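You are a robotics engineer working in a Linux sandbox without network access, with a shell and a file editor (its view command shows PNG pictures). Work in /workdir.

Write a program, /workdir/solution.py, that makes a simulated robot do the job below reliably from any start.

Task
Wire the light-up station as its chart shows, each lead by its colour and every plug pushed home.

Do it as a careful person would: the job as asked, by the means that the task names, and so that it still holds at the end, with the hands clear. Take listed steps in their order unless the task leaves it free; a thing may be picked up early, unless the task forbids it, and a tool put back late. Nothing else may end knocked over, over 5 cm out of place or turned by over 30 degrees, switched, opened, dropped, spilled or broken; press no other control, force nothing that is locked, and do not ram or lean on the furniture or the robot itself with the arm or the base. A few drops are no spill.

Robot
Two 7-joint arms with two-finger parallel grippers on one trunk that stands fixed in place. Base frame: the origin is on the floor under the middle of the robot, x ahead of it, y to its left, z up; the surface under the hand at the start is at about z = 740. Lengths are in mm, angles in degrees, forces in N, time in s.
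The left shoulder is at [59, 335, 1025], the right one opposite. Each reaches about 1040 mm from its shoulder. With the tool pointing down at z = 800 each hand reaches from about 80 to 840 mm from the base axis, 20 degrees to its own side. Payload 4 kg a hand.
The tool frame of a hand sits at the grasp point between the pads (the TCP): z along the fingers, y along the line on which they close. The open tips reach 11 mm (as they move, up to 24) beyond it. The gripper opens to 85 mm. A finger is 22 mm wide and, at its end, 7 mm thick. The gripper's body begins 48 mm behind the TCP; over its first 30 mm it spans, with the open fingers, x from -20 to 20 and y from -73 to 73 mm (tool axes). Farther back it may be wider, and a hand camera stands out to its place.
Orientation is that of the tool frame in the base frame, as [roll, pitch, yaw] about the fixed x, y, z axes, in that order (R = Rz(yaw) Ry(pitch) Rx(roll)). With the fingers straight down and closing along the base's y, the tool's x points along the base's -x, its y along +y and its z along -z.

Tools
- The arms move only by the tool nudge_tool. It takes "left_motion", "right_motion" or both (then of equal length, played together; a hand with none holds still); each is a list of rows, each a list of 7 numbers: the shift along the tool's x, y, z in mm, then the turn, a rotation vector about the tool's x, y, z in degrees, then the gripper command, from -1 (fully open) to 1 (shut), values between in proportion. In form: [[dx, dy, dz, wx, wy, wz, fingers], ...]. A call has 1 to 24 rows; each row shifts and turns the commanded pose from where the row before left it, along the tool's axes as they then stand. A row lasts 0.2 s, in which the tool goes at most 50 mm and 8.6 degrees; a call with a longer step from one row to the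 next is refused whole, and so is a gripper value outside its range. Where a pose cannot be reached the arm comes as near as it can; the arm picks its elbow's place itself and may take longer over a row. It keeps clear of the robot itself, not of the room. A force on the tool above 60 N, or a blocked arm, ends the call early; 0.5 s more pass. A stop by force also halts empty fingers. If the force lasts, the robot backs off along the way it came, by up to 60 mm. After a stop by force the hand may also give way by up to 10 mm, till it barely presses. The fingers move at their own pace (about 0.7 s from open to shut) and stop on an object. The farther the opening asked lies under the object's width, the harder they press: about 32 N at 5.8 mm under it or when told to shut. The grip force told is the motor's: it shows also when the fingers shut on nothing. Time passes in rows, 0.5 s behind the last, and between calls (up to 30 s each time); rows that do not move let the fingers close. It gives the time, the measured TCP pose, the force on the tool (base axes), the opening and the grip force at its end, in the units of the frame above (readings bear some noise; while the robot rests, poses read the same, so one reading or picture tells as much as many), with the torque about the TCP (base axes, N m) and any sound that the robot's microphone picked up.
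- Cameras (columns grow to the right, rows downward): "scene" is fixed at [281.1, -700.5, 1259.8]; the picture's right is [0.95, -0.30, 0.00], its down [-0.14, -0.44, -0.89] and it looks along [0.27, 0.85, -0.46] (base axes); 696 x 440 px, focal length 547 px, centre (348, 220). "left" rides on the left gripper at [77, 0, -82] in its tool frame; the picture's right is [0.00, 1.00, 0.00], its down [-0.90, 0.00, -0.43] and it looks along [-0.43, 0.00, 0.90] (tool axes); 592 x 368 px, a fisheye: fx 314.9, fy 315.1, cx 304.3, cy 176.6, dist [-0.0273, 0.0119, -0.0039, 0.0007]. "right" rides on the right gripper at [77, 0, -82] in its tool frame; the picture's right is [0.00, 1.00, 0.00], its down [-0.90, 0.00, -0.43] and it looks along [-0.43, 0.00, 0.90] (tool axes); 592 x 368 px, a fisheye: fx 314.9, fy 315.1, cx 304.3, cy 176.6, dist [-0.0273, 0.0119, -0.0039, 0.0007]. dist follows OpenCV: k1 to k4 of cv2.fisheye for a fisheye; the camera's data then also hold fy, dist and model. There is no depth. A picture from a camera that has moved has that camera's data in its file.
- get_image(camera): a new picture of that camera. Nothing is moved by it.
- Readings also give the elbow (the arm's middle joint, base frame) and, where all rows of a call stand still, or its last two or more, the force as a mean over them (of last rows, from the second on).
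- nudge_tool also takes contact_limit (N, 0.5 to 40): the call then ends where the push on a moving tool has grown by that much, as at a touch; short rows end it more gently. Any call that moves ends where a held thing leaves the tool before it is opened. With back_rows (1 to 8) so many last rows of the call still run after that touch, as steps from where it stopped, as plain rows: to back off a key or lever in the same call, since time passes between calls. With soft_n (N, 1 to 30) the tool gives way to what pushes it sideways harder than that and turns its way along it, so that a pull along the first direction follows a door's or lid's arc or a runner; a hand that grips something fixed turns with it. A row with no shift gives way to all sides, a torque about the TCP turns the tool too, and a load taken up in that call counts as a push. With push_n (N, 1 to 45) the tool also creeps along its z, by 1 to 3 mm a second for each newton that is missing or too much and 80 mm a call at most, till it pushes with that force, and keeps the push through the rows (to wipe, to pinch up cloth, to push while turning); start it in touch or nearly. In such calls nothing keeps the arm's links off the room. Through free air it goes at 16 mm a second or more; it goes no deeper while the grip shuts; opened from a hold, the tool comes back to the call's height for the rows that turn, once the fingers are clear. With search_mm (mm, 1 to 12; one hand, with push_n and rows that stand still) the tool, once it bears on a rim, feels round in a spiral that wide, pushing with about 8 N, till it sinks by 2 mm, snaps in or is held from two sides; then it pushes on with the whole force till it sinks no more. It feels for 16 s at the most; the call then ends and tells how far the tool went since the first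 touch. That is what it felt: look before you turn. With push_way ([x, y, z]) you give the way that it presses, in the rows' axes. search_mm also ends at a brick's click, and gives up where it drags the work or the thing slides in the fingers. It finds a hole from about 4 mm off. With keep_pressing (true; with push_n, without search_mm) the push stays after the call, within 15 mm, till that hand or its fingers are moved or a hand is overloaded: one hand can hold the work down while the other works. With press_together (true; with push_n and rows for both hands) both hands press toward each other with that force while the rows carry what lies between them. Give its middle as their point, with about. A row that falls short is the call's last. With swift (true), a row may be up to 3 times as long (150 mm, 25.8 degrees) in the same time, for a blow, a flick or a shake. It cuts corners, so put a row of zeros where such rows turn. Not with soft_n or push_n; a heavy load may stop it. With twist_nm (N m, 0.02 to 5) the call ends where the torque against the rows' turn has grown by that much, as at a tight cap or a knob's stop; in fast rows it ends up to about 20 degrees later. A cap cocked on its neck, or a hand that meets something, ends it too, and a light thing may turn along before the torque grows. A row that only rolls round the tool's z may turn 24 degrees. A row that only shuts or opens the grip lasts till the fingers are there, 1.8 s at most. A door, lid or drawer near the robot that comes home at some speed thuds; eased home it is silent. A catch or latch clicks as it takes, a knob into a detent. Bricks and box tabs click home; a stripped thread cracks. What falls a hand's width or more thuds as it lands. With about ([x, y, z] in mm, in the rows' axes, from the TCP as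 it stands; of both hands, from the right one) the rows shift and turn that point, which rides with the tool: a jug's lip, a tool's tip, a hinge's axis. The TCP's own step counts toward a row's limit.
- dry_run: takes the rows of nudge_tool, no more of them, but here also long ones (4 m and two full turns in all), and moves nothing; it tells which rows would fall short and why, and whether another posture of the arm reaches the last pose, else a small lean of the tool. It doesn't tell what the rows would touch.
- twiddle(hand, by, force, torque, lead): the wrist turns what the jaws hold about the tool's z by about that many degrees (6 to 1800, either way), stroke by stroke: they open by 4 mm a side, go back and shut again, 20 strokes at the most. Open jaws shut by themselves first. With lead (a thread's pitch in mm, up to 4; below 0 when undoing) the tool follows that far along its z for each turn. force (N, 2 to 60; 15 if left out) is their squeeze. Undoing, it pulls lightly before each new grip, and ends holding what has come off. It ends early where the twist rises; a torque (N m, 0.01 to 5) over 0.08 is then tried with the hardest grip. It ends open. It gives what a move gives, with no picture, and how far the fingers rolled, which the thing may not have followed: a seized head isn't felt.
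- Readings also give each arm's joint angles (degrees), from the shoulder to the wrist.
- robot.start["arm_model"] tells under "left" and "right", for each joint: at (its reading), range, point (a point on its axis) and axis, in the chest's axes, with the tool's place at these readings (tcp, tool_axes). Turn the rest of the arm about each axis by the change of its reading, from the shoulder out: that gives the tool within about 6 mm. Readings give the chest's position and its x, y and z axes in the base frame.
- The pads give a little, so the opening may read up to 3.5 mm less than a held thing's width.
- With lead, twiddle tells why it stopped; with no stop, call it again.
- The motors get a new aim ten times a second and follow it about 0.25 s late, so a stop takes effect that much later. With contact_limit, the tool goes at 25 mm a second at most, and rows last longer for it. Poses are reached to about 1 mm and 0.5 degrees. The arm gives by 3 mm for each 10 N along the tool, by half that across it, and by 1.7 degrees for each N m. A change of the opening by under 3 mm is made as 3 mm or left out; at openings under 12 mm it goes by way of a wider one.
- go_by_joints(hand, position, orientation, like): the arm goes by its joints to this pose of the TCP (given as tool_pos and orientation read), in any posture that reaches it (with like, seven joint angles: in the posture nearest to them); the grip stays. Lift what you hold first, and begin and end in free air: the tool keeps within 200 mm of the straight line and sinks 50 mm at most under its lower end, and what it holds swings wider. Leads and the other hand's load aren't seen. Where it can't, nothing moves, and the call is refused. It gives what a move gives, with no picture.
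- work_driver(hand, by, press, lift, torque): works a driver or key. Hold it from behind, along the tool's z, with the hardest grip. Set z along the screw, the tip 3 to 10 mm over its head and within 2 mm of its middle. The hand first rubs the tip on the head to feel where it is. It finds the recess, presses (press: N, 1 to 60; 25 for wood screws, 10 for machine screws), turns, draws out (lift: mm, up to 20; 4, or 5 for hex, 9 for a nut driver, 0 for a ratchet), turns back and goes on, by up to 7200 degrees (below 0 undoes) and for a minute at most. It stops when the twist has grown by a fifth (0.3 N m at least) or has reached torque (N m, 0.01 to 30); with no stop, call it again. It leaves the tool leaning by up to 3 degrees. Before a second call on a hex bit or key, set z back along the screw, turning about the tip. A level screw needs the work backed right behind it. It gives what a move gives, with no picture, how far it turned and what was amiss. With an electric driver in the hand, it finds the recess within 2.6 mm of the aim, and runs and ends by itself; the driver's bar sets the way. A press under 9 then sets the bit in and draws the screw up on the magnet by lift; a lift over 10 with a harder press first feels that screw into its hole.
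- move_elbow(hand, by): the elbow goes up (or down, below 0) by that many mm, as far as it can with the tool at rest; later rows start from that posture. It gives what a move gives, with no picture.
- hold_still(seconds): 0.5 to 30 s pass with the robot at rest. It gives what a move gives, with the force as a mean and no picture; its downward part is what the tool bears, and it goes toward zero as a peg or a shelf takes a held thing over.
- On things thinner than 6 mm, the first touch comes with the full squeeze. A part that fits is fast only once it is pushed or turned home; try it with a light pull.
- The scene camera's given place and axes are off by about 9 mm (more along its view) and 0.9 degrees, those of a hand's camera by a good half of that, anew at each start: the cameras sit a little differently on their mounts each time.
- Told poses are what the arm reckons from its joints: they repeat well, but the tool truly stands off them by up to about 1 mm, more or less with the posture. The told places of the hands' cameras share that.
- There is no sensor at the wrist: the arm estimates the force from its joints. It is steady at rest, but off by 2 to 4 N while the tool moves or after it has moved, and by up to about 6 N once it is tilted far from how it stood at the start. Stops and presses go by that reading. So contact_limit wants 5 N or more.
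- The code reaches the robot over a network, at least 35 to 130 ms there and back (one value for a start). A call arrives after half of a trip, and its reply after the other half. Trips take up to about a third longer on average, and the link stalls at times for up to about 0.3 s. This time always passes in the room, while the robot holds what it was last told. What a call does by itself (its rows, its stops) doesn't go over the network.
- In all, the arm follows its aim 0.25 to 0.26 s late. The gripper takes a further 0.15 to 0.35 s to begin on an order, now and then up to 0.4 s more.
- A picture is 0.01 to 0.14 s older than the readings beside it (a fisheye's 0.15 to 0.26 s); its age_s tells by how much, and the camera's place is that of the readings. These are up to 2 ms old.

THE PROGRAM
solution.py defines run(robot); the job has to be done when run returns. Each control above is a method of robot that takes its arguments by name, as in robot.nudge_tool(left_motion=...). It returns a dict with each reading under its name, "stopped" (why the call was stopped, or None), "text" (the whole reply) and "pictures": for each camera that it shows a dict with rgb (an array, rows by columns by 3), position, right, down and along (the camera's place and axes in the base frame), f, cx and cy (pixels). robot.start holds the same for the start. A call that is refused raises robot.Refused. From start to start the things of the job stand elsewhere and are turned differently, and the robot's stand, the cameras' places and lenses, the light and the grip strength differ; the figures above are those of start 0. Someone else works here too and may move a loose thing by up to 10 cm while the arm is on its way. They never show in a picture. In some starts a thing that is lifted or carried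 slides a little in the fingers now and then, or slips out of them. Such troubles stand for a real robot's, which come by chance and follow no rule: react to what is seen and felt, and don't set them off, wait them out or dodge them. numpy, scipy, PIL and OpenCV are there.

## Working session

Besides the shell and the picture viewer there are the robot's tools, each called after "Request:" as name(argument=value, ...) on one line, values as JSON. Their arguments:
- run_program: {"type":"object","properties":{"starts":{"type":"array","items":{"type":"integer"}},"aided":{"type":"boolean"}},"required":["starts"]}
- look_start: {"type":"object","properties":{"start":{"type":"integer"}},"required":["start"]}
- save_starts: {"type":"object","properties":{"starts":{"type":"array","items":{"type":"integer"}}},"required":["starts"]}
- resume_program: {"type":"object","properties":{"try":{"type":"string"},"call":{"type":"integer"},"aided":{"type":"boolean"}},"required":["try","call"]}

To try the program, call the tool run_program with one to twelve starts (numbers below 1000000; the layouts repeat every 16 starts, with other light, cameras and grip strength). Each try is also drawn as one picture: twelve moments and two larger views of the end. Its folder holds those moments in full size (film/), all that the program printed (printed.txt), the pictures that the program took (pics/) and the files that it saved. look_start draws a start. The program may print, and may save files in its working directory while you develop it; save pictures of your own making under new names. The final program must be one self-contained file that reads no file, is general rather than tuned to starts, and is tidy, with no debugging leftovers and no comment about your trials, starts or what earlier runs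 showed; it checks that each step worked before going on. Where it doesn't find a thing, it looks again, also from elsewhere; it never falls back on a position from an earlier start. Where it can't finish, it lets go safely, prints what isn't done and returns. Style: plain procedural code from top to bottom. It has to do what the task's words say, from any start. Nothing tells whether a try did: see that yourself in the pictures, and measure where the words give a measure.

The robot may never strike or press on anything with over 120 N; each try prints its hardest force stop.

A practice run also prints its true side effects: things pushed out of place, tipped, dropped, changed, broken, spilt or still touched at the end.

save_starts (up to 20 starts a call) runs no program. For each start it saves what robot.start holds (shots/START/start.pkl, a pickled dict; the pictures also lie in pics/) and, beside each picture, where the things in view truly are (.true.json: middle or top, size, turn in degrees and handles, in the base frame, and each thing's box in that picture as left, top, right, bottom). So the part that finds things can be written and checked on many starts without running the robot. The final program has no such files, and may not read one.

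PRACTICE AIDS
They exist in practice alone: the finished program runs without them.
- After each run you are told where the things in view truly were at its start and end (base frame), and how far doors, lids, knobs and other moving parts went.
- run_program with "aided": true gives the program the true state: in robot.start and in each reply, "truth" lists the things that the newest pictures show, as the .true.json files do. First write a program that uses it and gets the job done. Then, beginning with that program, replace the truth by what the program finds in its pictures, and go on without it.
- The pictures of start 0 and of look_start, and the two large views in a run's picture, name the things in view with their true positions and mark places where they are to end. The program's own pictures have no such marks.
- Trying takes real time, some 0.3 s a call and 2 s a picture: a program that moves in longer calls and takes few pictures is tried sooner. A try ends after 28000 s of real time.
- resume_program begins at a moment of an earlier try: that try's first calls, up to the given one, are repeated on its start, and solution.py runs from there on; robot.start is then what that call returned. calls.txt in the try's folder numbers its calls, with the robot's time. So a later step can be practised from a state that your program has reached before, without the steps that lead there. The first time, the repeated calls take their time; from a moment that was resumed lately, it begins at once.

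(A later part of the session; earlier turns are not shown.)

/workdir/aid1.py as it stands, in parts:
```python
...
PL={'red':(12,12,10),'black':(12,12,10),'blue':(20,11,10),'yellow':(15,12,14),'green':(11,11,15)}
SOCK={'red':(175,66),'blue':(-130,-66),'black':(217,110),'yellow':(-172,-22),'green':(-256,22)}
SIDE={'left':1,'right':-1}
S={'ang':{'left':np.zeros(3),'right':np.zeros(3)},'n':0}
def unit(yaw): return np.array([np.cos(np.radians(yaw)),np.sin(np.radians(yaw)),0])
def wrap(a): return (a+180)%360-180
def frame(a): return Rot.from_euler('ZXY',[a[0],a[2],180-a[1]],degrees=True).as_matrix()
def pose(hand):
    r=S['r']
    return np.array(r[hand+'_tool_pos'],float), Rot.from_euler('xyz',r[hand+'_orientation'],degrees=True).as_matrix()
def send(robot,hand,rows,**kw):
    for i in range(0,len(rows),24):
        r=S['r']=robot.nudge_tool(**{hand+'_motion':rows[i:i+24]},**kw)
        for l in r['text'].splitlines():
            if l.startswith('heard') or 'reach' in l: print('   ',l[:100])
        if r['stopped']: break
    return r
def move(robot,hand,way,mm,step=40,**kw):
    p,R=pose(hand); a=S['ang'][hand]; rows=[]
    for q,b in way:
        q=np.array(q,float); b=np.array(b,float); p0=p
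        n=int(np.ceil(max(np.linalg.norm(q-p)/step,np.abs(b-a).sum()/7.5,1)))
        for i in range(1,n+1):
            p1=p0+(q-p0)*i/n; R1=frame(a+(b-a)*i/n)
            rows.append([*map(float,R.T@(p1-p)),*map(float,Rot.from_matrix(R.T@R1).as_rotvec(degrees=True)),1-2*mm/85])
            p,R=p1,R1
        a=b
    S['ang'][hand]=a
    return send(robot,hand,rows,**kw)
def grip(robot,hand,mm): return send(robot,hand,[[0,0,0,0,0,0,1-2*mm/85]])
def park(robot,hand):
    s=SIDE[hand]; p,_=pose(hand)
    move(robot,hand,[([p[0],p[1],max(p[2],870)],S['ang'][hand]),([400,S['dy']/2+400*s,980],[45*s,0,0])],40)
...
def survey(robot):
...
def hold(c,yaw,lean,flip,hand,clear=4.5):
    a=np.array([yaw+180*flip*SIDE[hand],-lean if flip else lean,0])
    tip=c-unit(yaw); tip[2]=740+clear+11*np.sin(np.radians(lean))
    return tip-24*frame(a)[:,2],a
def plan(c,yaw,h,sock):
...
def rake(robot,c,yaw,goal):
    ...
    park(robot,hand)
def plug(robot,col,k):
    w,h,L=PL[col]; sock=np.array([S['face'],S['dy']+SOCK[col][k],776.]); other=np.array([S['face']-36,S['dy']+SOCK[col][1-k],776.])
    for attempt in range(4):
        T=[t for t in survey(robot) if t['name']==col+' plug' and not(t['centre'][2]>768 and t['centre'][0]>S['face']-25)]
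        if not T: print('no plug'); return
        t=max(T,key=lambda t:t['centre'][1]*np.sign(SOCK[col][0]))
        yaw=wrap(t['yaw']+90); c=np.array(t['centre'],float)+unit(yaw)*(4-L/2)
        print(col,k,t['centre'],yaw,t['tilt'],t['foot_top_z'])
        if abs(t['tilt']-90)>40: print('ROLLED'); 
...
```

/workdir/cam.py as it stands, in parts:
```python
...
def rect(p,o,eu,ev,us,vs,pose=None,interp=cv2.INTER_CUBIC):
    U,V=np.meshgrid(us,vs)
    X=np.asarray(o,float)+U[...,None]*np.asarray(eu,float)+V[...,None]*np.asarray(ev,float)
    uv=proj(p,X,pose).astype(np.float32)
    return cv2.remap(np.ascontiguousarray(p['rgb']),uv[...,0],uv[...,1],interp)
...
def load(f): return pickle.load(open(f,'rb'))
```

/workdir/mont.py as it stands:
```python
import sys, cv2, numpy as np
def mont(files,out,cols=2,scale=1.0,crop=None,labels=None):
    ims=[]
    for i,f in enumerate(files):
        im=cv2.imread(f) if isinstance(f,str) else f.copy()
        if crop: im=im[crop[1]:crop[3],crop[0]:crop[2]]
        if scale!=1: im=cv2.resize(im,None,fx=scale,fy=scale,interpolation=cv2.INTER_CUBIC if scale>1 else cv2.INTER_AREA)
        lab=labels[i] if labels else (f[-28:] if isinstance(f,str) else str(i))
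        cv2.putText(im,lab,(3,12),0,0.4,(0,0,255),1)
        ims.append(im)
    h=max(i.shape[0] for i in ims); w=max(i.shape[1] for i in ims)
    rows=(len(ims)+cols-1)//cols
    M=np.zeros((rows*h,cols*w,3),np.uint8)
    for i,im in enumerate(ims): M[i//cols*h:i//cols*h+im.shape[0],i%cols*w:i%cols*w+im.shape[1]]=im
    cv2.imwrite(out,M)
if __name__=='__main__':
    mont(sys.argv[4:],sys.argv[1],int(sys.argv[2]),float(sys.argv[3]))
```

Request:
run_program(starts=[0,1,2,10,12], aided=true)

```text
start 0: the program ran to its end; ended at 454 s after 270 calls; force stops 0; side effects: none; picture: runs/009_start0/film.png
truly, at the start (base frame, mm): red lead middle [613.0, -26.0, 742.0]; red plug middle [619.0, 176.0, 746.0], turned -2.0 degrees; red plug middle [607.0, -227.0, 746.0], turned 178.0 degrees; blue lead middle [532.0, -34.0, 744.0]; blue plug middle [537.0, 166.0, 746.0], turned -4.0 degrees; blue plug middle [527.0, -235.0, 745.0], turned 176.0 degrees; black lead middle [541.0, 62.0, 742.0]; black plug middle [598.0, 252.0, 746.0], turned -13.0 degrees; black plug middle [505.0, -134.0, 746.0], turned 179.0 degrees; yellow lead middle [466.0, 35.0, 742.0]; yellow plug middle [462.0, 238.0, 746.0], turned 1.0 degrees; yellow plug middle [469.0, -168.0, 746.0], turned -179.0 degrees; green lead middle [419.0, 46.0, 742.0]; green plug middle [401.0, 249.0, 745.0], turned 5.0 degrees; green plug middle [435.0, -157.0, 745.0], turned -175.0 degrees; brass guide plate middle [500.0, -445.0, 744.0], turned -86.0 degrees
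truly, at the end (base frame, mm): red lead middle [548.0, 102.0, 754.0]; red plug middle [646.0, 175.0, 776.0], turned -90.0 degrees; red plug middle [646.0, 66.0, 776.0], turned -90.0 degrees; blue lead middle [557.0, 55.0, 771.0]; blue plug middle [645.0, -65.0, 776.0], turned -94.0 degrees; blue plug middle [620.0, 90.0, 758.0], turned 20.0 degrees; black lead middle [557.0, 129.0, 766.0]; black plug middle [646.0, 217.0, 776.0], turned -90.0 degrees; black plug middle [646.0, 110.0, 776.0], turned -43.0 degrees; yellow lead middle [544.0, -94.0, 757.0]; yellow plug middle [648.0, -22.0, 776.0], turned -91.0 degrees; yellow plug middle [648.0, -172.0, 776.0], turned -89.0 degrees; green lead middle [568.0, -117.0, 767.0]; green plug middle [648.0, 22.0, 776.0], turned -90.0 degrees; green plug middle [648.0, -256.0, 776.0], turned -90.0 degrees; brass guide plate middle [500.0, -445.0, 744.0], turned -86.0 degrees
red 0 [619.0, 176.0, 746.0] 88.0 90 [740.0, 752.0]
  rake
red 0 [595.0, 177.0, 746.0] 91.0 90 [740.0, 752.0]
   left [91.  0.  0.] 621
   opening 12.0
    heard: snap
   seat [-0.3  0.   0. ] True
red 1 [599.0, -164.0, 746.0] -70.0 90 [740.0, 752.0]
   right [-70.  10.   0.] 676
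   opening 12.0
    heard: snap
   seat [-0.8  0.1  0.3] True
blue 0 [527.0, -231.0, 745.0] -85.0 90 [740.0, 751.0]
   right [-85.   0.   0.] 634
   opening 20.0
    heard: snap
   seat [-1.1 -0.2  0. ] True
blue 1 [532.0, 167.0, 745.0] 66.0 90 [740.0, 751.0]
   left [66. 10.  0.] 676
   opening 20.0
    heard: snap
   seat [-1.1 -0.2  0.4] True
black 0 [599.0, 253.0, 746.0] 77.0 90 [740.0, 752.0]
   left [77.  0.  0.] 611
   opening 12.4
    heard: snap
   seat [-0.2  0.   0.7] True
black 1 [508.0, -124.0, 746.0] -87.0 90 [740.0, 752.0]
   right [-87.  10.   0.] 703
   opening 12.0
    heard: pop
   seat [-4.8  3.3 -2.6] False
black 1 [560.0, 87.0, 749.0] 87.0 98 [739.0, 760.0]
   left [87.  0.  0.] 641
   blocked [ 0.60467191 -0.30274093  6.1       ]
   opening 0.0
black 1 [559.0, 91.0, 746.0] 79.0 90 [740.0, 752.0]
   left [79.  0.  0.] 641
   opening 12.0
    heard: snap
   seat [-0.2 -0.1  0.8] True
yellow 0 [468.0, -168.0, 746.0] -85.0 90 [740.0, 752.0]
   right [-85.   0.   0.] 622
   opening 15.2
    heard: snap
   seat [-0.4  0.1  0.8] True
yellow 1 [470.0, 159.0, 746.0] 100.0 90 [740.0, 752.0]
   left [100.   0.   0.] 699
   opening 14.8
    heard: snap
   seat [ 0.7 -0.3 -0.1] True
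green 0 [435.0, -157.0, 745.0] -82.0 90 [740.0, 751.0]
   right [-82.   0.   0.] 605
   opening 11.2
    heard: snap
   seat [-1.2 -0.3 -0.6] True
green 1 [435.0, 55.0, 745.0] 108.0 90 [740.0, 751.0]
   left [108.   0.   0.] 678
   opening 10.8
    heard: snap
   seat [-1.5 -0.2  0.1] True
DONE [True, True, True, True, True, True, True, True, True, True]

start 1: the program ran to its end; ended at 415 s after 247 calls; force stops 0; side effects: none; picture: runs/009_start1/film.png
truly, at the start (base frame, mm): red lead middle [630.0, -17.0, 742.0]; red plug middle [637.0, 185.0, 746.0], turned -2.0 degrees; red plug middle [621.0, -218.0, 746.0], turned 178.0 degrees; blue lead middle [548.0, 16.0, 742.0]; blue plug middle [547.0, 217.0, 745.0], turned 0.0 degrees; blue plug middle [547.0, -185.0, 745.0], turned -180.0 degrees; black lead middle [515.0, -3.0, 742.0]; black plug middle [515.0, 199.0, 746.0], turned 0.0 degrees; black plug middle [514.0, -204.0, 746.0], turned 180.0 degrees; yellow lead middle [473.0, 48.0, 742.0]; yellow plug middle [475.0, 251.0, 746.0], turned -1.0 degrees; yellow plug middle [469.0, -155.0, 746.0], turned 179.0 degrees; green lead middle [412.0, -38.0, 742.0]; green plug middle [422.0, 165.0, 745.0], turned -3.0 degrees; green plug middle [400.0, -241.0, 745.0], turned 177.0 degrees; brass guide plate middle [500.0, -445.0, 744.0], turned -86.0 degrees
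truly, at the end (base frame, mm): red lead middle [547.0, 99.0, 759.0]; red plug middle [646.0, 175.0, 776.0], turned -90.0 degrees; red plug middle [646.0, 66.0, 776.0], turned -89.0 degrees; blue lead middle [553.0, -69.0, 759.0]; blue plug middle [646.0, -66.0, 776.0], turned -91.0 degrees; blue plug middle [646.0, -130.0, 776.0], turned -90.0 degrees; black lead middle [546.0, 146.0, 760.0]; black plug middle [646.0, 217.0, 776.0], turned -90.0 degrees; black plug middle [646.0, 110.0, 776.0], turned -90.0 degrees; yellow lead middle [544.0, -98.0, 757.0]; yellow plug middle [648.0, -22.0, 776.0], turned -90.0 degrees; yellow plug middle [648.0, -172.0, 776.0], turned -90.0 degrees; green lead middle [567.0, -117.0, 766.0]; green plug middle [648.0, 22.0, 776.0], turned -90.0 degrees; green plug middle [648.0, -256.0, 776.0], turned -90.0 degrees; brass guide plate middle [500.0, -445.0, 744.0], turned -86.0 degrees
red 0 [637.0, 185.0, 746.0] 88.0 90 [740.0, 752.0]
  rake
red 0 [587.0, 183.0, 746.0] 112.0 90 [740.0, 752.0]
   left [112.   0.   0.] 621
   opening 12.0
    heard: snap
   seat [-0.8  0.3 -0.1] True
red 1 [611.0, -162.0, 746.0] -68.0 90 [740.0, 752.0]
  rake
red 1 [604.0, -164.0, 746.0] -69.0 90 [740.0, 752.0]
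   right [-69.  10.   0.] 676
   opening 12.0
    heard: snap
   seat [-1.1  0.3 -0.3] True
blue 0 [547.0, -185.0, 745.0] -90.0 90 [740.0, 751.0]
   right [-90.   0.   0.] 634
   opening 20.0
    heard: snap
   seat [-0.2  0.3  0.4] True
blue 1 [547.0, 215.0, 745.0] 82.0 90 [740.0, 751.0]
   left [82. 10.  0.] 676
   opening 20.0
    heard: snap
   seat [-0.5 -0.1  0.9] True
black 0 [515.0, 197.0, 746.0] 77.0 90 [740.0, 752.0]
   left [77.  0.  0.] 611
   opening 12.0
    heard: snap
   seat [-1.3  0.2  0.2] True
black 1 [507.0, -116.0, 746.0] -80.0 90 [740.0, 752.0]
   right [-80.  10.   0.] 703
   opening 12.0
    heard: snap
   seat [-0.6  0.3  0.4] True
yellow 0 [469.0, -155.0, 746.0] -91.0 90 [740.0, 752.0]
   right [-91.   0.   0.] 622
   opening 14.8
    heard: snap
   seat [-0.4  0.5  0.4] True
yellow 1 [479.0, 160.0, 746.0] 92.0 90 [740.0, 752.0]
   left [92.  0.  0.] 699
   opening 14.8
    heard: snap
   seat [-0.5 -0.   0.9] True
green 0 [400.0, -241.0, 745.0] -93.0 90 [740.0, 751.0]
   right [-93.   0.   0.] 605
   opening 11.2
    heard: snap
   seat [-0.5  0.1  0.3] True
green 1 [442.0, 60.0, 745.0] 107.0 90 [740.0, 751.0]
   left [107.   0.   0.] 678
   opening 10.8
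    heard: snap
   seat [-1.1  0.2 -0.1] True
DONE [True, True, True, True, True, True, True, True, True, True]

start 2: the program crashed; ended at 183 s after 106 calls; force stops 0; side effects: none; picture: runs/009_start2/film.png
truly, at the start (base frame, mm): red lead middle [619.0, 96.0, 742.0]; red plug middle [606.0, 297.0, 746.0], turned 3.0 degrees; red plug middle [630.0, -105.0, 746.0], turned -177.0 degrees; blue lead middle [562.0, 81.0, 742.0]; blue plug middle [566.0, 282.0, 745.0], turned -1.0 degrees; blue plug middle [557.0, -120.0, 745.0], turned 179.0 degrees; black lead middle [505.0, 134.0, 742.0]; black plug middle [499.0, 335.0, 746.0], turned 2.0 degrees; black plug middle [510.0, -67.0, 746.0], turned -178.0 degrees; yellow lead middle [459.0, 105.0, 742.0]; yellow plug middle [458.0, 308.0, 746.0], turned 0.0 degrees; yellow plug middle [459.0, -98.0, 746.0], turned -180.0 degrees; green lead middle [415.0, 125.0, 742.0]; green plug middle [417.0, 328.0, 745.0], turned -1.0 degrees; green plug middle [411.0, -79.0, 745.0], turned 179.0 degrees; brass guide plate middle [500.0, -345.0, 744.0], turned -86.0 degrees
truly, at the end (base frame, mm): red lead middle [545.0, 202.0, 759.0]; red plug middle [646.0, 275.0, 776.0], turned -90.0 degrees; red plug middle [646.0, 166.0, 776.0], turned -90.0 degrees; blue lead middle [531.0, 84.0, 751.0]; blue plug middle [512.0, 273.0, 747.0], turned 2.0 degrees; blue plug middle [646.0, -30.0, 776.0], turned -90.0 degrees; black lead middle [498.0, 135.0, 742.0]; black plug middle [499.0, 335.0, 746.0], turned 1.0 degrees; black plug middle [509.0, -66.0, 746.0], turned -176.0 degrees; yellow lead middle [459.0, 105.0, 742.0]; yellow plug middle [458.0, 308.0, 746.0], turned 0.0 degrees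; yellow plug middle [459.0, -98.0, 746.0], turned -180.0 degrees; green lead middle [415.0, 125.0, 742.0]; green plug middle [417.0, 328.0, 745.0], turned -1.0 degrees; green plug middle [411.0, -79.0, 745.0], turned 179.0 degrees; brass guide plate middle [500.0, -345.0, 744.0], turned -86.0 degrees
red 0 [606.0, 297.0, 746.0] 93.0 90 [740.0, 752.0]
  rake
red 0 [598.0, 297.0, 746.0] 85.0 90 [740.0, 752.0]
   left [85.  0.  0.] 603
   opening 12.0
    heard: snap
   seat [ 0.3 -0.1  0.7] True
red 1 [621.0, -59.0, 746.0] -65.0 90 [740.0, 752.0]
  rake
red 1 [606.0, -61.0, 746.0] -65.0 90 [740.0, 752.0]
   left [115.   0.   0.] 676
   opening 12.0
    heard: snap
   seat [-0.7 -0.4  0.7] True
blue 0 [557.0, -120.0, 745.0] -91.0 90 [740.0, 751.0]
   right [-91.   0.   0.] 674
   opening 20.0
    heard: snap
   seat [-0.6  0.3  0.4] True
blue 1 [567.0, 289.0, 745.0] 93.0 90 [740.0, 751.0]
   left [93.  0.  0.] 672
   opening 20.0
Traceback (most recent call last):
  File "solution.py", line 123, in run
    done=[plug(robot,col,k) for col in SOCK for k in (0,1)]
          ~~~~^^^^^^^^^^^^^
  File "solution.py", line 107, in plug
    move(robot,hand,[(seat+[-L-4,0,0],b)],0)
    ~~~~^^^^^^^^^^^^^^^^^^^^^^^^^^^^^^^^^^^^
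  File "solution.py", line 32, in move
    return send(robot,hand,rows,**kw)
  File "solution.py", line 16, in send
    r=S['r']=robot.nudge_tool(**{hand+'_motion':rows[i:i+24]},**kw)
             ~~~~~~~~~~~~~~~~^^^^^^^^^^^^^^^^^^^^^^^^^^^^^^^^^^^^^^
Refused: row 1 steps farther than a row can; nothing moved

start 10: the program ran to its end; ended at 503 s after 287 calls; force stops 0; side effects: none; picture: runs/009_start10/film.png
truly, at the start (base frame, mm): red lead middle [669.0, -22.0, 742.0]; red plug middle [681.0, 179.0, 746.0], turned -4.0 degrees; red plug middle [655.0, -223.0, 746.0], turned 176.0 degrees; blue lead middle [599.0, -95.0, 742.0]; blue plug middle [607.0, 106.0, 745.0], turned -2.0 degrees; blue plug middle [590.0, -295.0, 745.0], turned 178.0 degrees; black lead middle [563.0, -31.0, 742.0]; black plug middle [561.0, 170.0, 746.0], turned 0.0 degrees; black plug middle [562.0, -233.0, 746.0], turned -180.0 degrees; yellow lead middle [518.0, -62.0, 742.0]; yellow plug middle [517.0, 141.0, 746.0], turned 0.0 degrees; yellow plug middle [517.0, -265.0, 746.0], turned -180.0 degrees; green lead middle [478.0, -10.0, 742.0]; green plug middle [484.0, 193.0, 745.0], turned -2.0 degrees; green plug middle [470.0, -214.0, 745.0], turned 178.0 degrees; brass guide plate middle [550.0, -495.0, 744.0], turned -86.0 degrees
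truly, at the end (base frame, mm): red lead middle [560.0, -54.0, 755.0]; red plug middle [575.0, -61.0, 746.0], turned 158.0 degrees; red plug middle [696.0, 16.0, 776.0], turned -90.0 degrees; blue lead middle [588.0, -78.0, 761.0]; blue plug middle [597.0, -32.0, 754.0], turned -3.0 degrees; blue plug middle [696.0, -179.0, 776.0], turned -90.0 degrees; black lead middle [617.0, 73.0, 766.0]; black plug middle [696.0, 167.0, 775.0], turned -90.0 degrees; black plug middle [696.0, 60.0, 775.0], turned -90.0 degrees; yellow lead middle [595.0, -149.0, 757.0]; yellow plug middle [698.0, -71.0, 776.0], turned -91.0 degrees; yellow plug middle [698.0, -222.0, 776.0], turned -90.0 degrees; green lead middle [617.0, -166.0, 767.0]; green plug middle [698.0, -28.0, 776.0], turned -90.0 degrees; green plug middle [699.0, -306.0, 776.0], turned -90.0 degrees; brass guide plate middle [550.0, -495.0, 744.0], turned -86.0 degrees
red 0 [681.0, 179.0, 746.0] 86.0 90 [740.0, 752.0]
  rake
red 0 [648.0, 179.0, 746.0] 99.0 90 [740.0, 752.0]
   left [99.  0.  0.] 683
   opening 12.0
    heard: snap
   seat [0.1 0.8 0. ] True
red 1 [654.0, -212.0, 746.0] -68.0 90 [740.0, 752.0]
   right [-68.  10.   0.] 689
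   opening 12.0
    heard: snap
   seat [1.3 0.8 0.6] True
blue 0 [590.0, -295.0, 745.0] -92.0 90 [740.0, 751.0]
   right [-92.   0.   0.] 668
   opening 20.0
    heard: snap
   seat [0.  0.5 0. ] True
blue 1 [608.0, 116.0, 745.0] 96.0 90 [740.0, 751.0]
   right [-84.   0.   0.] 711
   opening 0.0
blue 1 [610.0, 117.0, 745.0] 92.0 90 [740.0, 751.0]
   right [-88.   0.   0.] 713
   blocked [0.93020101 0.89878165 6.        ]
   opening 4.8
blue 1 [615.0, 120.0, 745.0] 97.0 90 [740.0, 751.0]
   left [97. 20.  0.] 701
   opening 20.4
    heard: pop
   seat [-11.7  -4.1  -3.4] False
blue 1 [615.0, -108.0, 760.0] -2.0 38 [737.0, 783.0]
ROLLED
   right [-2.  0.  0.] 686
   opening 20.0
   seat [-0.7  0.6 -0.7] False
black 0 [562.0, 170.0, 746.0] 86.0 90 [740.0, 752.0]
   left [86.  0.  0.] 671
   opening 12.0
    heard: snap
   seat [ 0.4  0.3 -0.1] True
black 1 [555.0, -172.0, 746.0] -86.0 90 [740.0, 752.0]
   right [-86.  10.   0.] 713
   opening 12.0
    heard: snap
   seat [1.3 0.6 0.3] True
yellow 0 [517.0, -265.0, 746.0] -90.0 90 [740.0, 752.0]
   right [-90.   0.   0.] 659
   opening 14.8
    heard: snap
   seat [0.9 0.6 0. ] True
yellow 1 [521.0, 98.0, 746.0] 90.0 90 [740.0, 752.0]
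   right [-90.   0.   0.] 701
   opening 14.8
    heard: snap
   seat [-1.   0.4  0.1] True
green 0 [470.0, -214.0, 745.0] -92.0 90 [740.0, 751.0]
   right [-92.   0.   0.] 650
   opening 10.8
    heard: snap
   seat [ 1.5  0.2 -0.1] True
green 1 [505.0, 14.0, 745.0] 102.0 90 [740.0, 751.0]
   left [102.  10.   0.] 695
   opening 11.2
    heard: snap
   seat [0.8 0.3 0.2] True
DONE [True, True, True, None, True, True, True, True, True, True]

start 12: the program ran to its end; ended at 690 s after 413 calls; force stops 0; side effects: none; picture: runs/009_start12/film.png
truly, at the start (base frame, mm): red lead middle [635.0, -16.0, 742.0]; red plug middle [637.0, 185.0, 746.0], turned -1.0 degrees; red plug middle [632.0, -217.0, 746.0], turned 179.0 degrees; blue lead middle [537.0, 44.0, 742.0]; blue plug middle [525.0, 245.0, 745.0], turned 3.0 degrees; blue plug middle [547.0, -157.0, 745.0], turned -177.0 degrees; black lead middle [620.0, 52.0, 742.0]; black plug middle [628.0, 253.0, 746.0], turned -3.0 degrees; black plug middle [610.0, -149.0, 746.0], turned 178.0 degrees; yellow lead middle [456.0, 23.0, 742.0]; yellow plug middle [454.0, 226.0, 746.0], turned 0.0 degrees; yellow plug middle [456.0, -180.0, 746.0], turned -180.0 degrees; green lead middle [489.0, -46.0, 742.0]; green plug middle [486.0, 158.0, 745.0], turned 1.0 degrees; green plug middle [491.0, -249.0, 745.0], turned -179.0 degrees; brass guide plate middle [500.0, -445.0, 744.0], turned -86.0 degrees
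truly, at the end (base frame, mm): red lead middle [583.0, -19.0, 746.0]; red plug middle [544.0, 14.0, 752.0], turned -69.0 degrees; red plug middle [618.0, -185.0, 746.0], turned 5.0 degrees; blue lead middle [566.0, -48.0, 762.0]; blue plug middle [646.0, -66.0, 776.0], turned -91.0 degrees; blue plug middle [646.0, -130.0, 775.0], turned -90.0 degrees; black lead middle [588.0, 70.0, 754.0]; black plug middle [646.0, 217.0, 776.0], turned -90.0 degrees; black plug middle [593.0, -124.0, 746.0], turned 172.0 degrees; yellow lead middle [508.0, -67.0, 752.0]; yellow plug middle [469.0, 118.0, 746.0], turned -3.0 degrees; yellow plug middle [648.0, -171.0, 776.0], turned -90.0 degrees; green lead middle [569.0, -113.0, 768.0]; green plug middle [648.0, 22.0, 776.0], turned -90.0 degrees; green plug middle [648.0, -256.0, 776.0], turned -90.0 degrees; brass guide plate middle [500.0, -445.0, 744.0], turned -86.0 degrees
.0, 746.0] 28.0 90 [740.0, 752.0]
   left [28.  0.  0.] 658
   opening 12.0
   seat [-11.2  -1.   -1.1] False
red 1 [545.0, 30.0, 757.0] 51.0 48 [736.0, 778.0]
ROLLED
   left [51.  0.  0.] 658
   blocked [ 0.85864078 -0.74570808 12.        ]
   opening 0.0
red 1 [548.0, 24.0, 752.0] 8.0 66 [736.0, 769.0]
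   left [8. 0. 0.] 658
   blocked [-0.81946386 -0.2216538   7.6       ]
   opening 0.0
red 1 [546.0, 14.0, 752.0] 32.0 72 [737.0, 768.0]
   left [32.  0.  0.] 658
   opening 16.4
blue 0 [547.0, -157.0, 745.0] -87.0 90 [740.0, 751.0]
   right [-87.   0.   0.] 634
   opening 20.0
    heard: snap
   seat [-0.9  1.  -0.1] True
blue 1 [526.0, 204.0, 745.0] 84.0 90 [740.0, 751.0]
   left [84. 10.  0.] 676
   opening 20.0
    heard: snap
   seat [-0.1 -1.4  0.7] True
black 0 [628.0, 254.0, 746.0] 83.0 90 [740.0, 752.0]
  rake
black 0 [595.0, 256.0, 746.0] 92.0 90 [740.0, 752.0]
   left [92.  0.  0.] 611
   opening 12.0
    heard: snap
   seat [ 1.3 -1.  -0.1] True
black 1 [612.0, -124.0, 746.0] -89.0 90 [740.0, 752.0]
  rake
black 1 [593.0, -124.0, 746.0] -97.0 90 [740.0, 752.0]
   right [-97.  10.   0.] 703
   blocked [ 1.94836397 -0.52158423 19.05448397]
   opening 0.0
black 1 [593.0, -124.0, 746.0] -97.0 90 [740.0, 752.0]
   right [-97.  10.   0.] 703
   blocked [ 1.54836397 -0.52158423 18.55448397]
   opening 0.0
black 1 [593.0, -124.0, 746.0] -98.0 90 [740.0, 752.0]
   right [-98.  10.   0.] 703
   blocked [ 1.94164207  0.59246597 18.85448397]
   opening 0.0
yellow 0 [456.0, -180.0, 746.0] -90.0 90 [740.0, 752.0]
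   right [-90.   0.   0.] 622
   opening 14.8
    heard: snap
   seat [-1.4  1.   0.4] True
yellow 1 [464.0, 150.0, 746.0] 97.0 90 [740.0, 752.0]
   left [97.  0.  0.] 699
   blocked [0.91252263 0.37018461 5.7       ]
   opening 0.0
yellow 1 [464.0, 149.0, 746.0] 97.0 90 [740.0, 752.0]
   left [97.  0.  0.] 699
   blocked [1.01252263 0.67018461 5.8       ]
   opening 0.0
yellow 1 [464.0, 149.0, 746.0] 98.0 90 [740.0, 752.0]
   left [98.  0.  0.] 699
   blocked [0.1433076  0.66107227 6.        ]
   opening 0.0
yellow 1 [464.0, 149.0, 746.0] 98.0 90 [740.0, 752.0]
   left [98.  0.  0.] 699
   opening 0.0
green 0 [491.0, -249.0, 745.0] -89.0 90 [740.0, 751.0]
   right [-89.   0.   0.] 605
   opening 11.2
    heard: snap
   seat [-1.3  0.8 -0.2] True
green 1 [491.0, 80.0, 745.0] 95.0 90 [740.0, 751.0]
   left [95.  0.  0.] 678
   opening 10.8
    heard: snap
   seat [ 0.4 -0.8  0.3] True
DONE [None, None, True, True, True, None, True, None, True, True]
```

```bash
cd /workdir && cat > tops.py <<'E'
from cam import *
from mont import mont
import sys,glob
def top(d,n,dx=0,dy=0):
    out=[]
    for h,us in (('left',np.arange(-310,0,1.3)),('right',np.arange(0,310,1.3))):
        p=load(f'{d}/s{n:02d}{h}.pkl')['pic']
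        out.append(rect(p,[dx,dy,744],[0,-1,0],[-1,0,0],us,np.arange(-700,-380,1.3)))
    return np.hstack(out)[...,::-1].copy()
if __name__=='__main__':
    d=sys.argv[1]; st=int(d.split('start')[1])%16
    dx,dy={2:(0,100),9:(0,-50),14:(0,-50),10:(50,-50),15:(0,-100)}.get(st,(0,0))
    N=len(glob.glob(d+'/s??left.pkl'))
    ns=[int(a) for a in sys.argv[2:]] or range(1,N+1)
    mont([top(d,n,dx,dy) for n in ns],'v/a.png',4,1.0,labels=[str(n) for n in ns])
E
python3 tops.py runs/009_start0; cp v/a.png v/b.png;  python3 tops.py runs/009_start10
```

```text
(no output)
```

View /workdir/v/b.png

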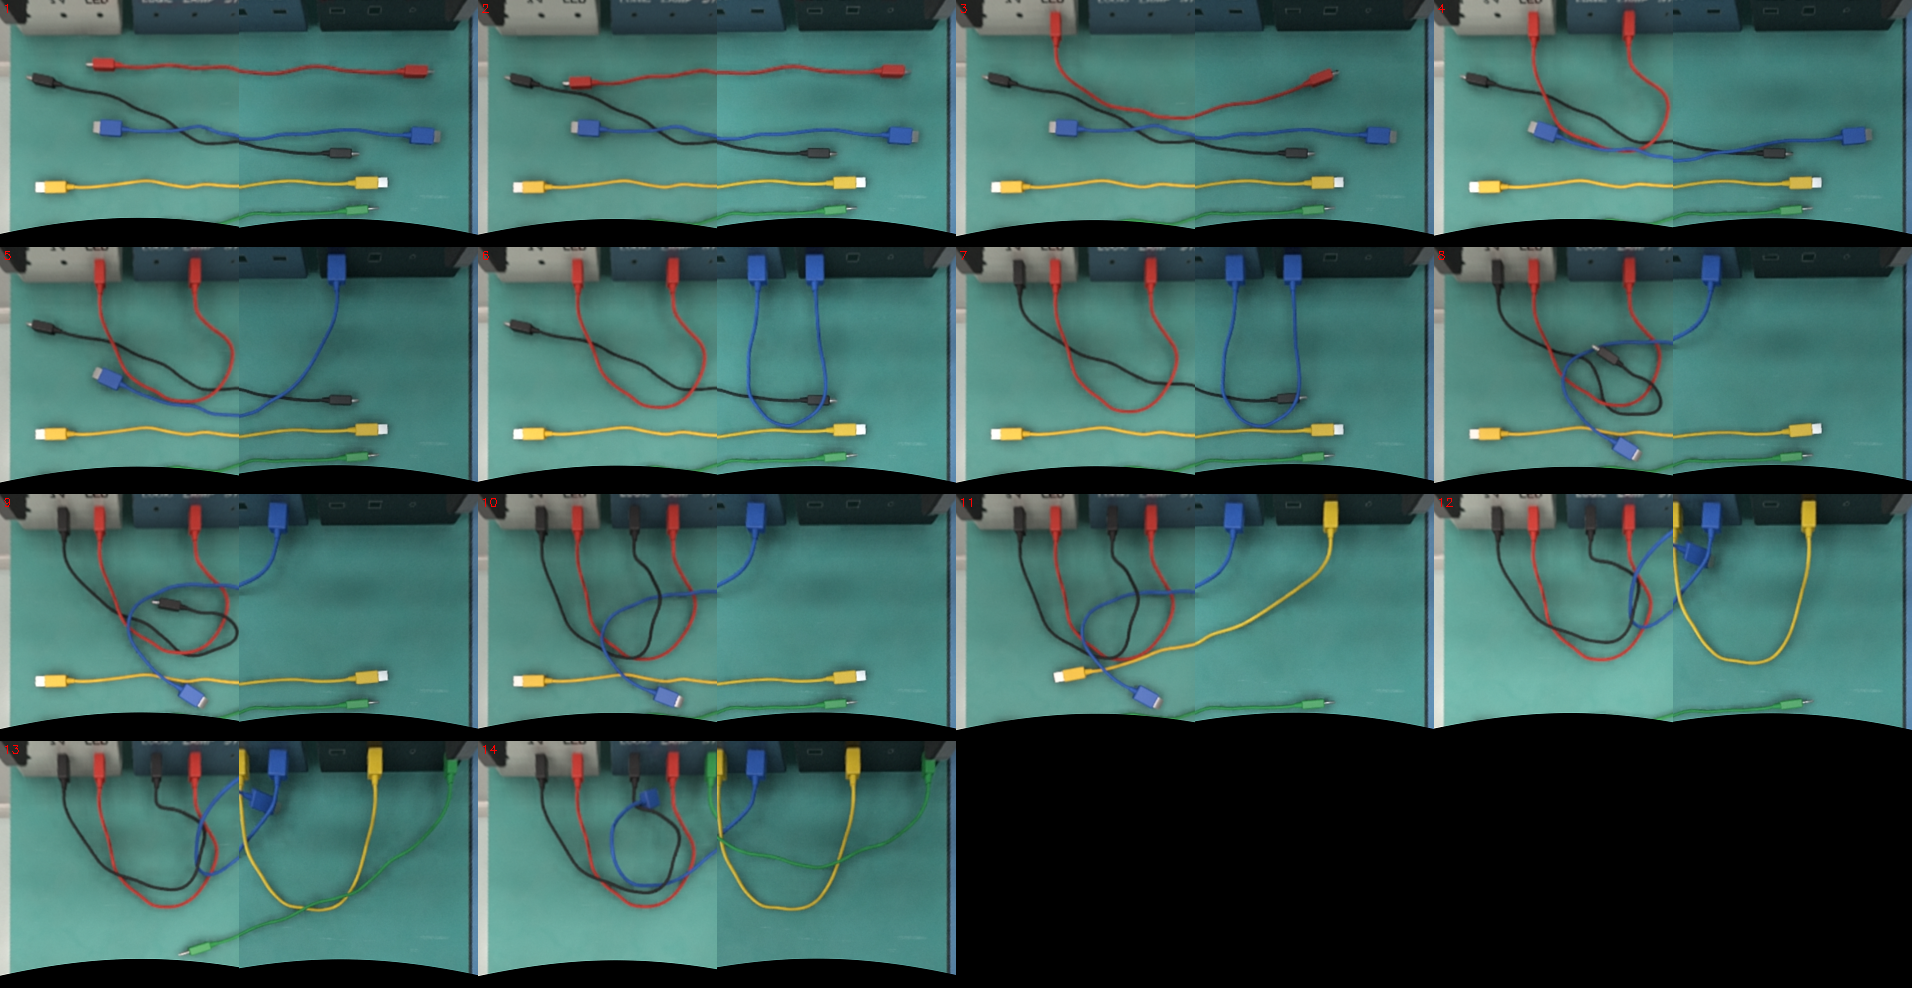

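View /workdir/v/a.png

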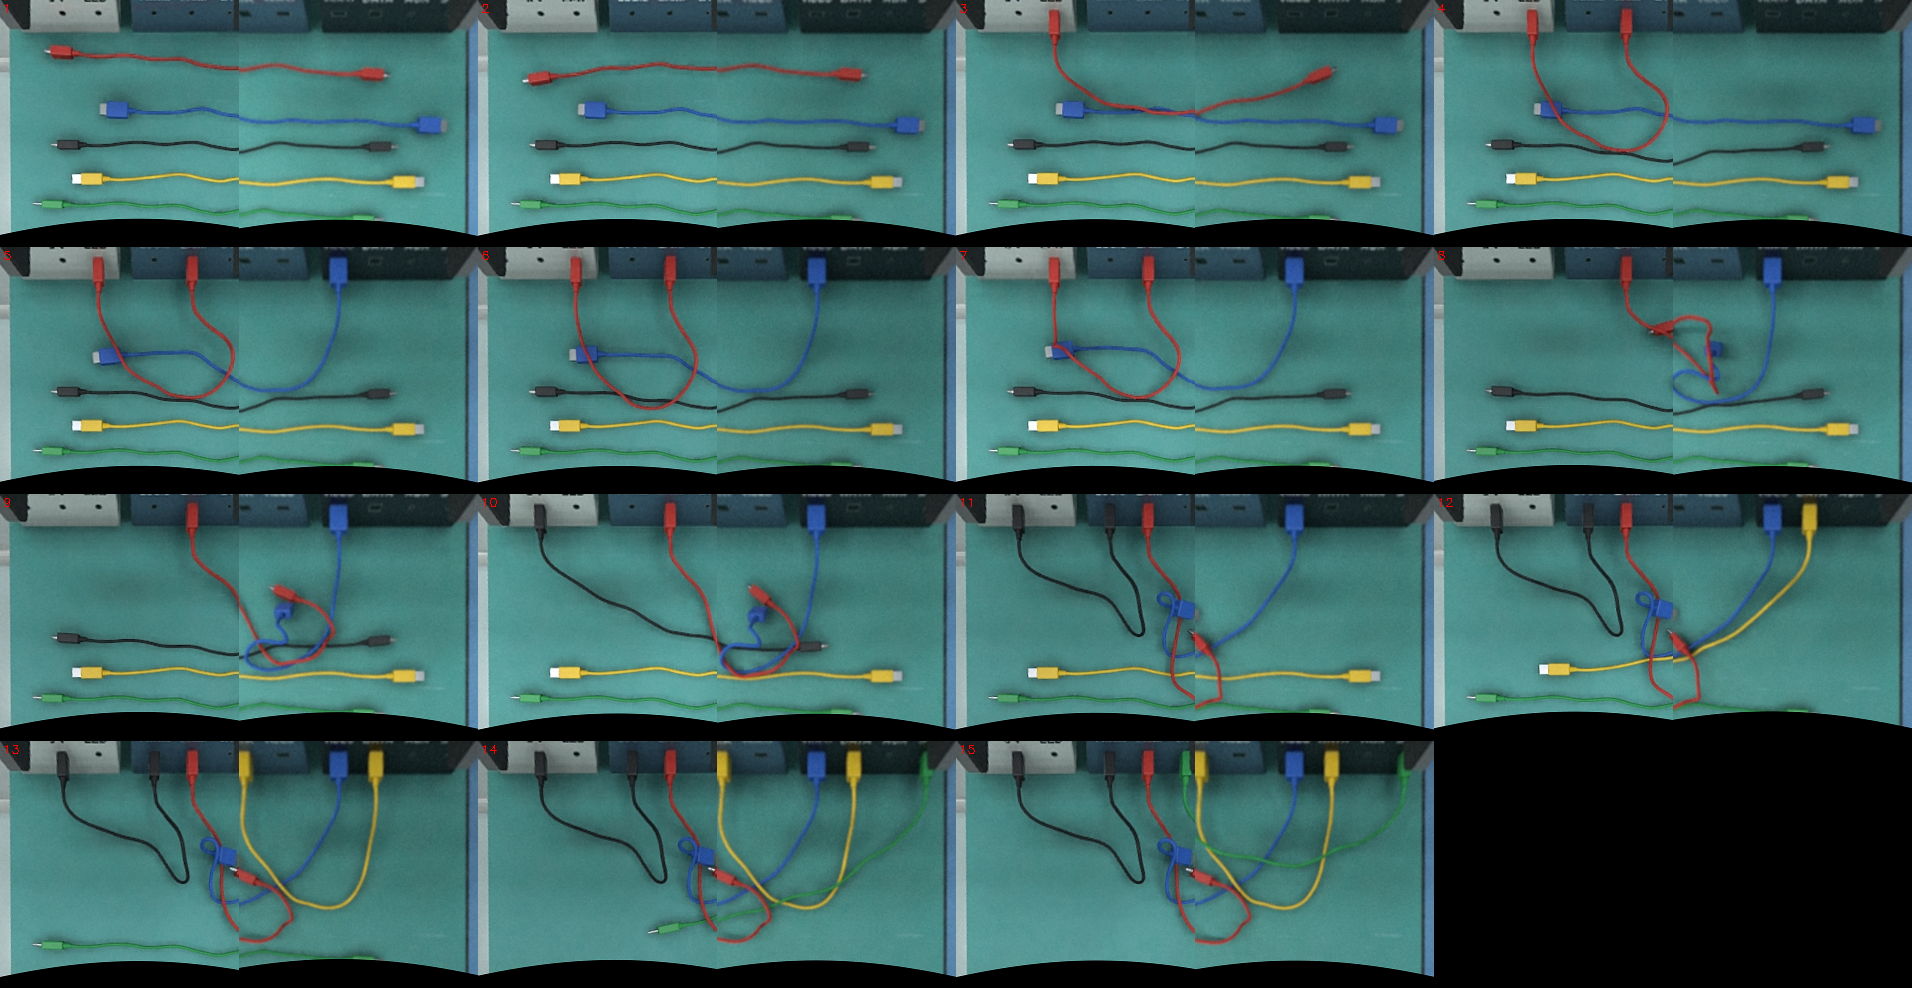

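```bash
cd /workdir && python3 - <<'E'
s=open('aid1.py').read()
i=s.index('def plug(robot'); 
s=s[:i]+'''def loose(T):
    out=[]
    for t in T:
        if t['centre'][2]>768 and t['centre'][0]>S['face']-25: continue
        col=t['name'].split()[0]; w,h,L=PL[col]
        yaw=wrap(t['yaw']+90); c=np.array(t['centre'],float)+unit(yaw)*(4-L/2)
        odd=abs(t['tilt']-90)>25 or abs(t['foot_top_z'][1]-t['foot_top_z'][0]-h)>2.5
        c[2]=740+h/2
        out.append(dict(col=col,c=c,yaw=yaw,odd=odd,t=(t['tilt'],t['foot_top_z'])))
    return out
def loopgap(col,c):
    a,b=SOCK[col]; r=abs(a-b)/2+4; mid=S['dy']+(a+b)/2
    tip=S['face']-36-(360-.57*abs(a-b))/2+8
    return np.hypot(min(0,c[0]-tip-r),c[1]-mid)-r
def near(p): return S['face']-p['c'][0]<20+35*abs(np.sin(np.radians(p['yaw'])))
def take(robot,p,hand,g,a):
    w=PL[p['col']][0]
    move(robot,hand,[(g+[0,0,100],a),(g+[0,0,20],a)],w+12)
    r=move(robot,hand,[(g,a)],w+12,contact_limit=8)
    if r['stopped']: print('   blocked',pose(hand)[0]-g)
    r=grip(robot,hand,0)
    if abs(r[hand+'_opening']-w)>1.5:
        print('   opening',r[hand+'_opening'])
        grip(robot,hand,w+12); park(robot,hand); return False
    return True
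def prepare(robot,col):
    for attempt in range(6):
        P=loose(survey(robot))
        N=[p for p in P if near(p) and (p['col']==col or loopgap(col,p['c'])<36)]
        if N:
            p=N[0]; print('rake',p['col']); rake(robot,p['c'],p['yaw'],S['face']-62); continue
        N=[p for p in P if p['col']!=col and loopgap(col,p['c'])<32]
        if not N: return P
        p=N[0]; hand='left' if p['c'][1]>S['dy'] else 'right'; d=np.zeros(3)
        while loopgap(col,p['c']+d)<42: d[1]+=SIDE[hand]*2
        print('shift',p['col'],p['c'].round(),d[1])
        g,a=hold(p['c'],p['yaw'],0,0,hand)
        if take(robot,p,hand,g,a):
            move(robot,hand,[(g+[0,0,3],a),(g+d+[0,0,3],a),(g+d+[0,0,1],a)],0,step=15)
            grip(robot,hand,PL[p['col']][0]+8); park(robot,hand)
def plug(robot,col,k,P,done):
    w,h,L=PL[col]; sock=np.array([S['face'],S['dy']+SOCK[col][k],776.])
    for attempt in range(3):
        P=P or loose(survey(robot))
        print(col,k,'odd:',[(p['col'],p['t']) for p in P if p['odd']])
        T=[p for p in P if p['col']==col]; P=None
        if not T: print('no plug'); return
        side=np.sign(SOCK[col][k]-SOCK[col][1-k])
        p=max(T,key=lambda t:t['c'][1]*side); c,yaw=p['c'],p['yaw']
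        if near(p):
            print('  rake'); rake(robot,c,yaw,S['face']-62); continue
        hand,g,a,b,off,d=plan(c,yaw,h,sock); print('  ',c.round(),yaw,hand,a,round(d))
        if not take(robot,p,hand,g,a): continue
        seat=sock-frame(b)@off
        way=[(g+[0,0,25],a)]
        if k==1:
            x=min(g[0],S['face']-225) if done else g[0]-30
            way+=[([x,g[1]-side*35,g[2]+30],a),([x,seat[1]+side*110,g[2]+35],a*.45+b*.55),([max(x,S['face']-170),seat[1]+side*30,seat[2]+8],a*.1+b*.9)]
        way+=[(seat+[-70,0,10],b),(seat+[-L-15,0,0],b)]
        move(robot,hand,way,0,step=25)
        move(robot,hand,[(seat+[-L-4,0,0],b)],0)
        r=move(robot,hand,[(seat+[14,0,0],b)],0,contact_limit=28)
        ok='snap' in r['text']
        if not ok: print('   seat',(pose(hand)[0]-seat).round(1))
        move(robot,hand,[(seat,b)],0)
        if not ok:
            move(robot,hand,[(seat+[-100,0,0],b),(seat+[-100,0,-22],b)],0)
        grip(robot,hand,w+10)
        park(robot,hand)
        if ok: return True
def run(robot):
    S['r']=robot.start
    y=max(t['centre'][1] for t in robot.start['truth'] if t['name']=='yellow plug')
    dx,S['dy']={308:(0,100),151:(0,-50),170:(0,-50),141:(50,-50),71:(0,-100)}.get(round(y),(0,0)); S['face']=660+dx
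    for hand in SIDE: park(robot,hand)
    P=loose(survey(robot)); done=[]
    for col in sorted(SOCK,key=lambda c:-np.mean([p['c'][0] for p in P if p['col']==c])):
        P=prepare(robot,col)
        done+=[plug(robot,col,1,P,done),plug(robot,col,0,None,done)]
    survey(robot)
    print('DONE',done)
'''
s=s.replace("if l.startswith('heard') or 'reach' in l","if (l.startswith('heard') and 'heard: snap'!=l) or 'reach' in l or 'stopped' in l and not kw")
s=s.replace("""    p,R=pose(hand); a=S['ang'][hand]; rows=[]
""","""    p,R=pose(hand); a=S['ang'][hand]; rows=[]
    e=Rot.from_matrix(R).as_euler('ZXY',degrees=True); a=a+wrap(np.array([e[0],180-e[2],e[1]])-a)
""")
open('aid2.py','w').write(s); open('solution.py','w').write(s)
E
```

```text
(no output)
```

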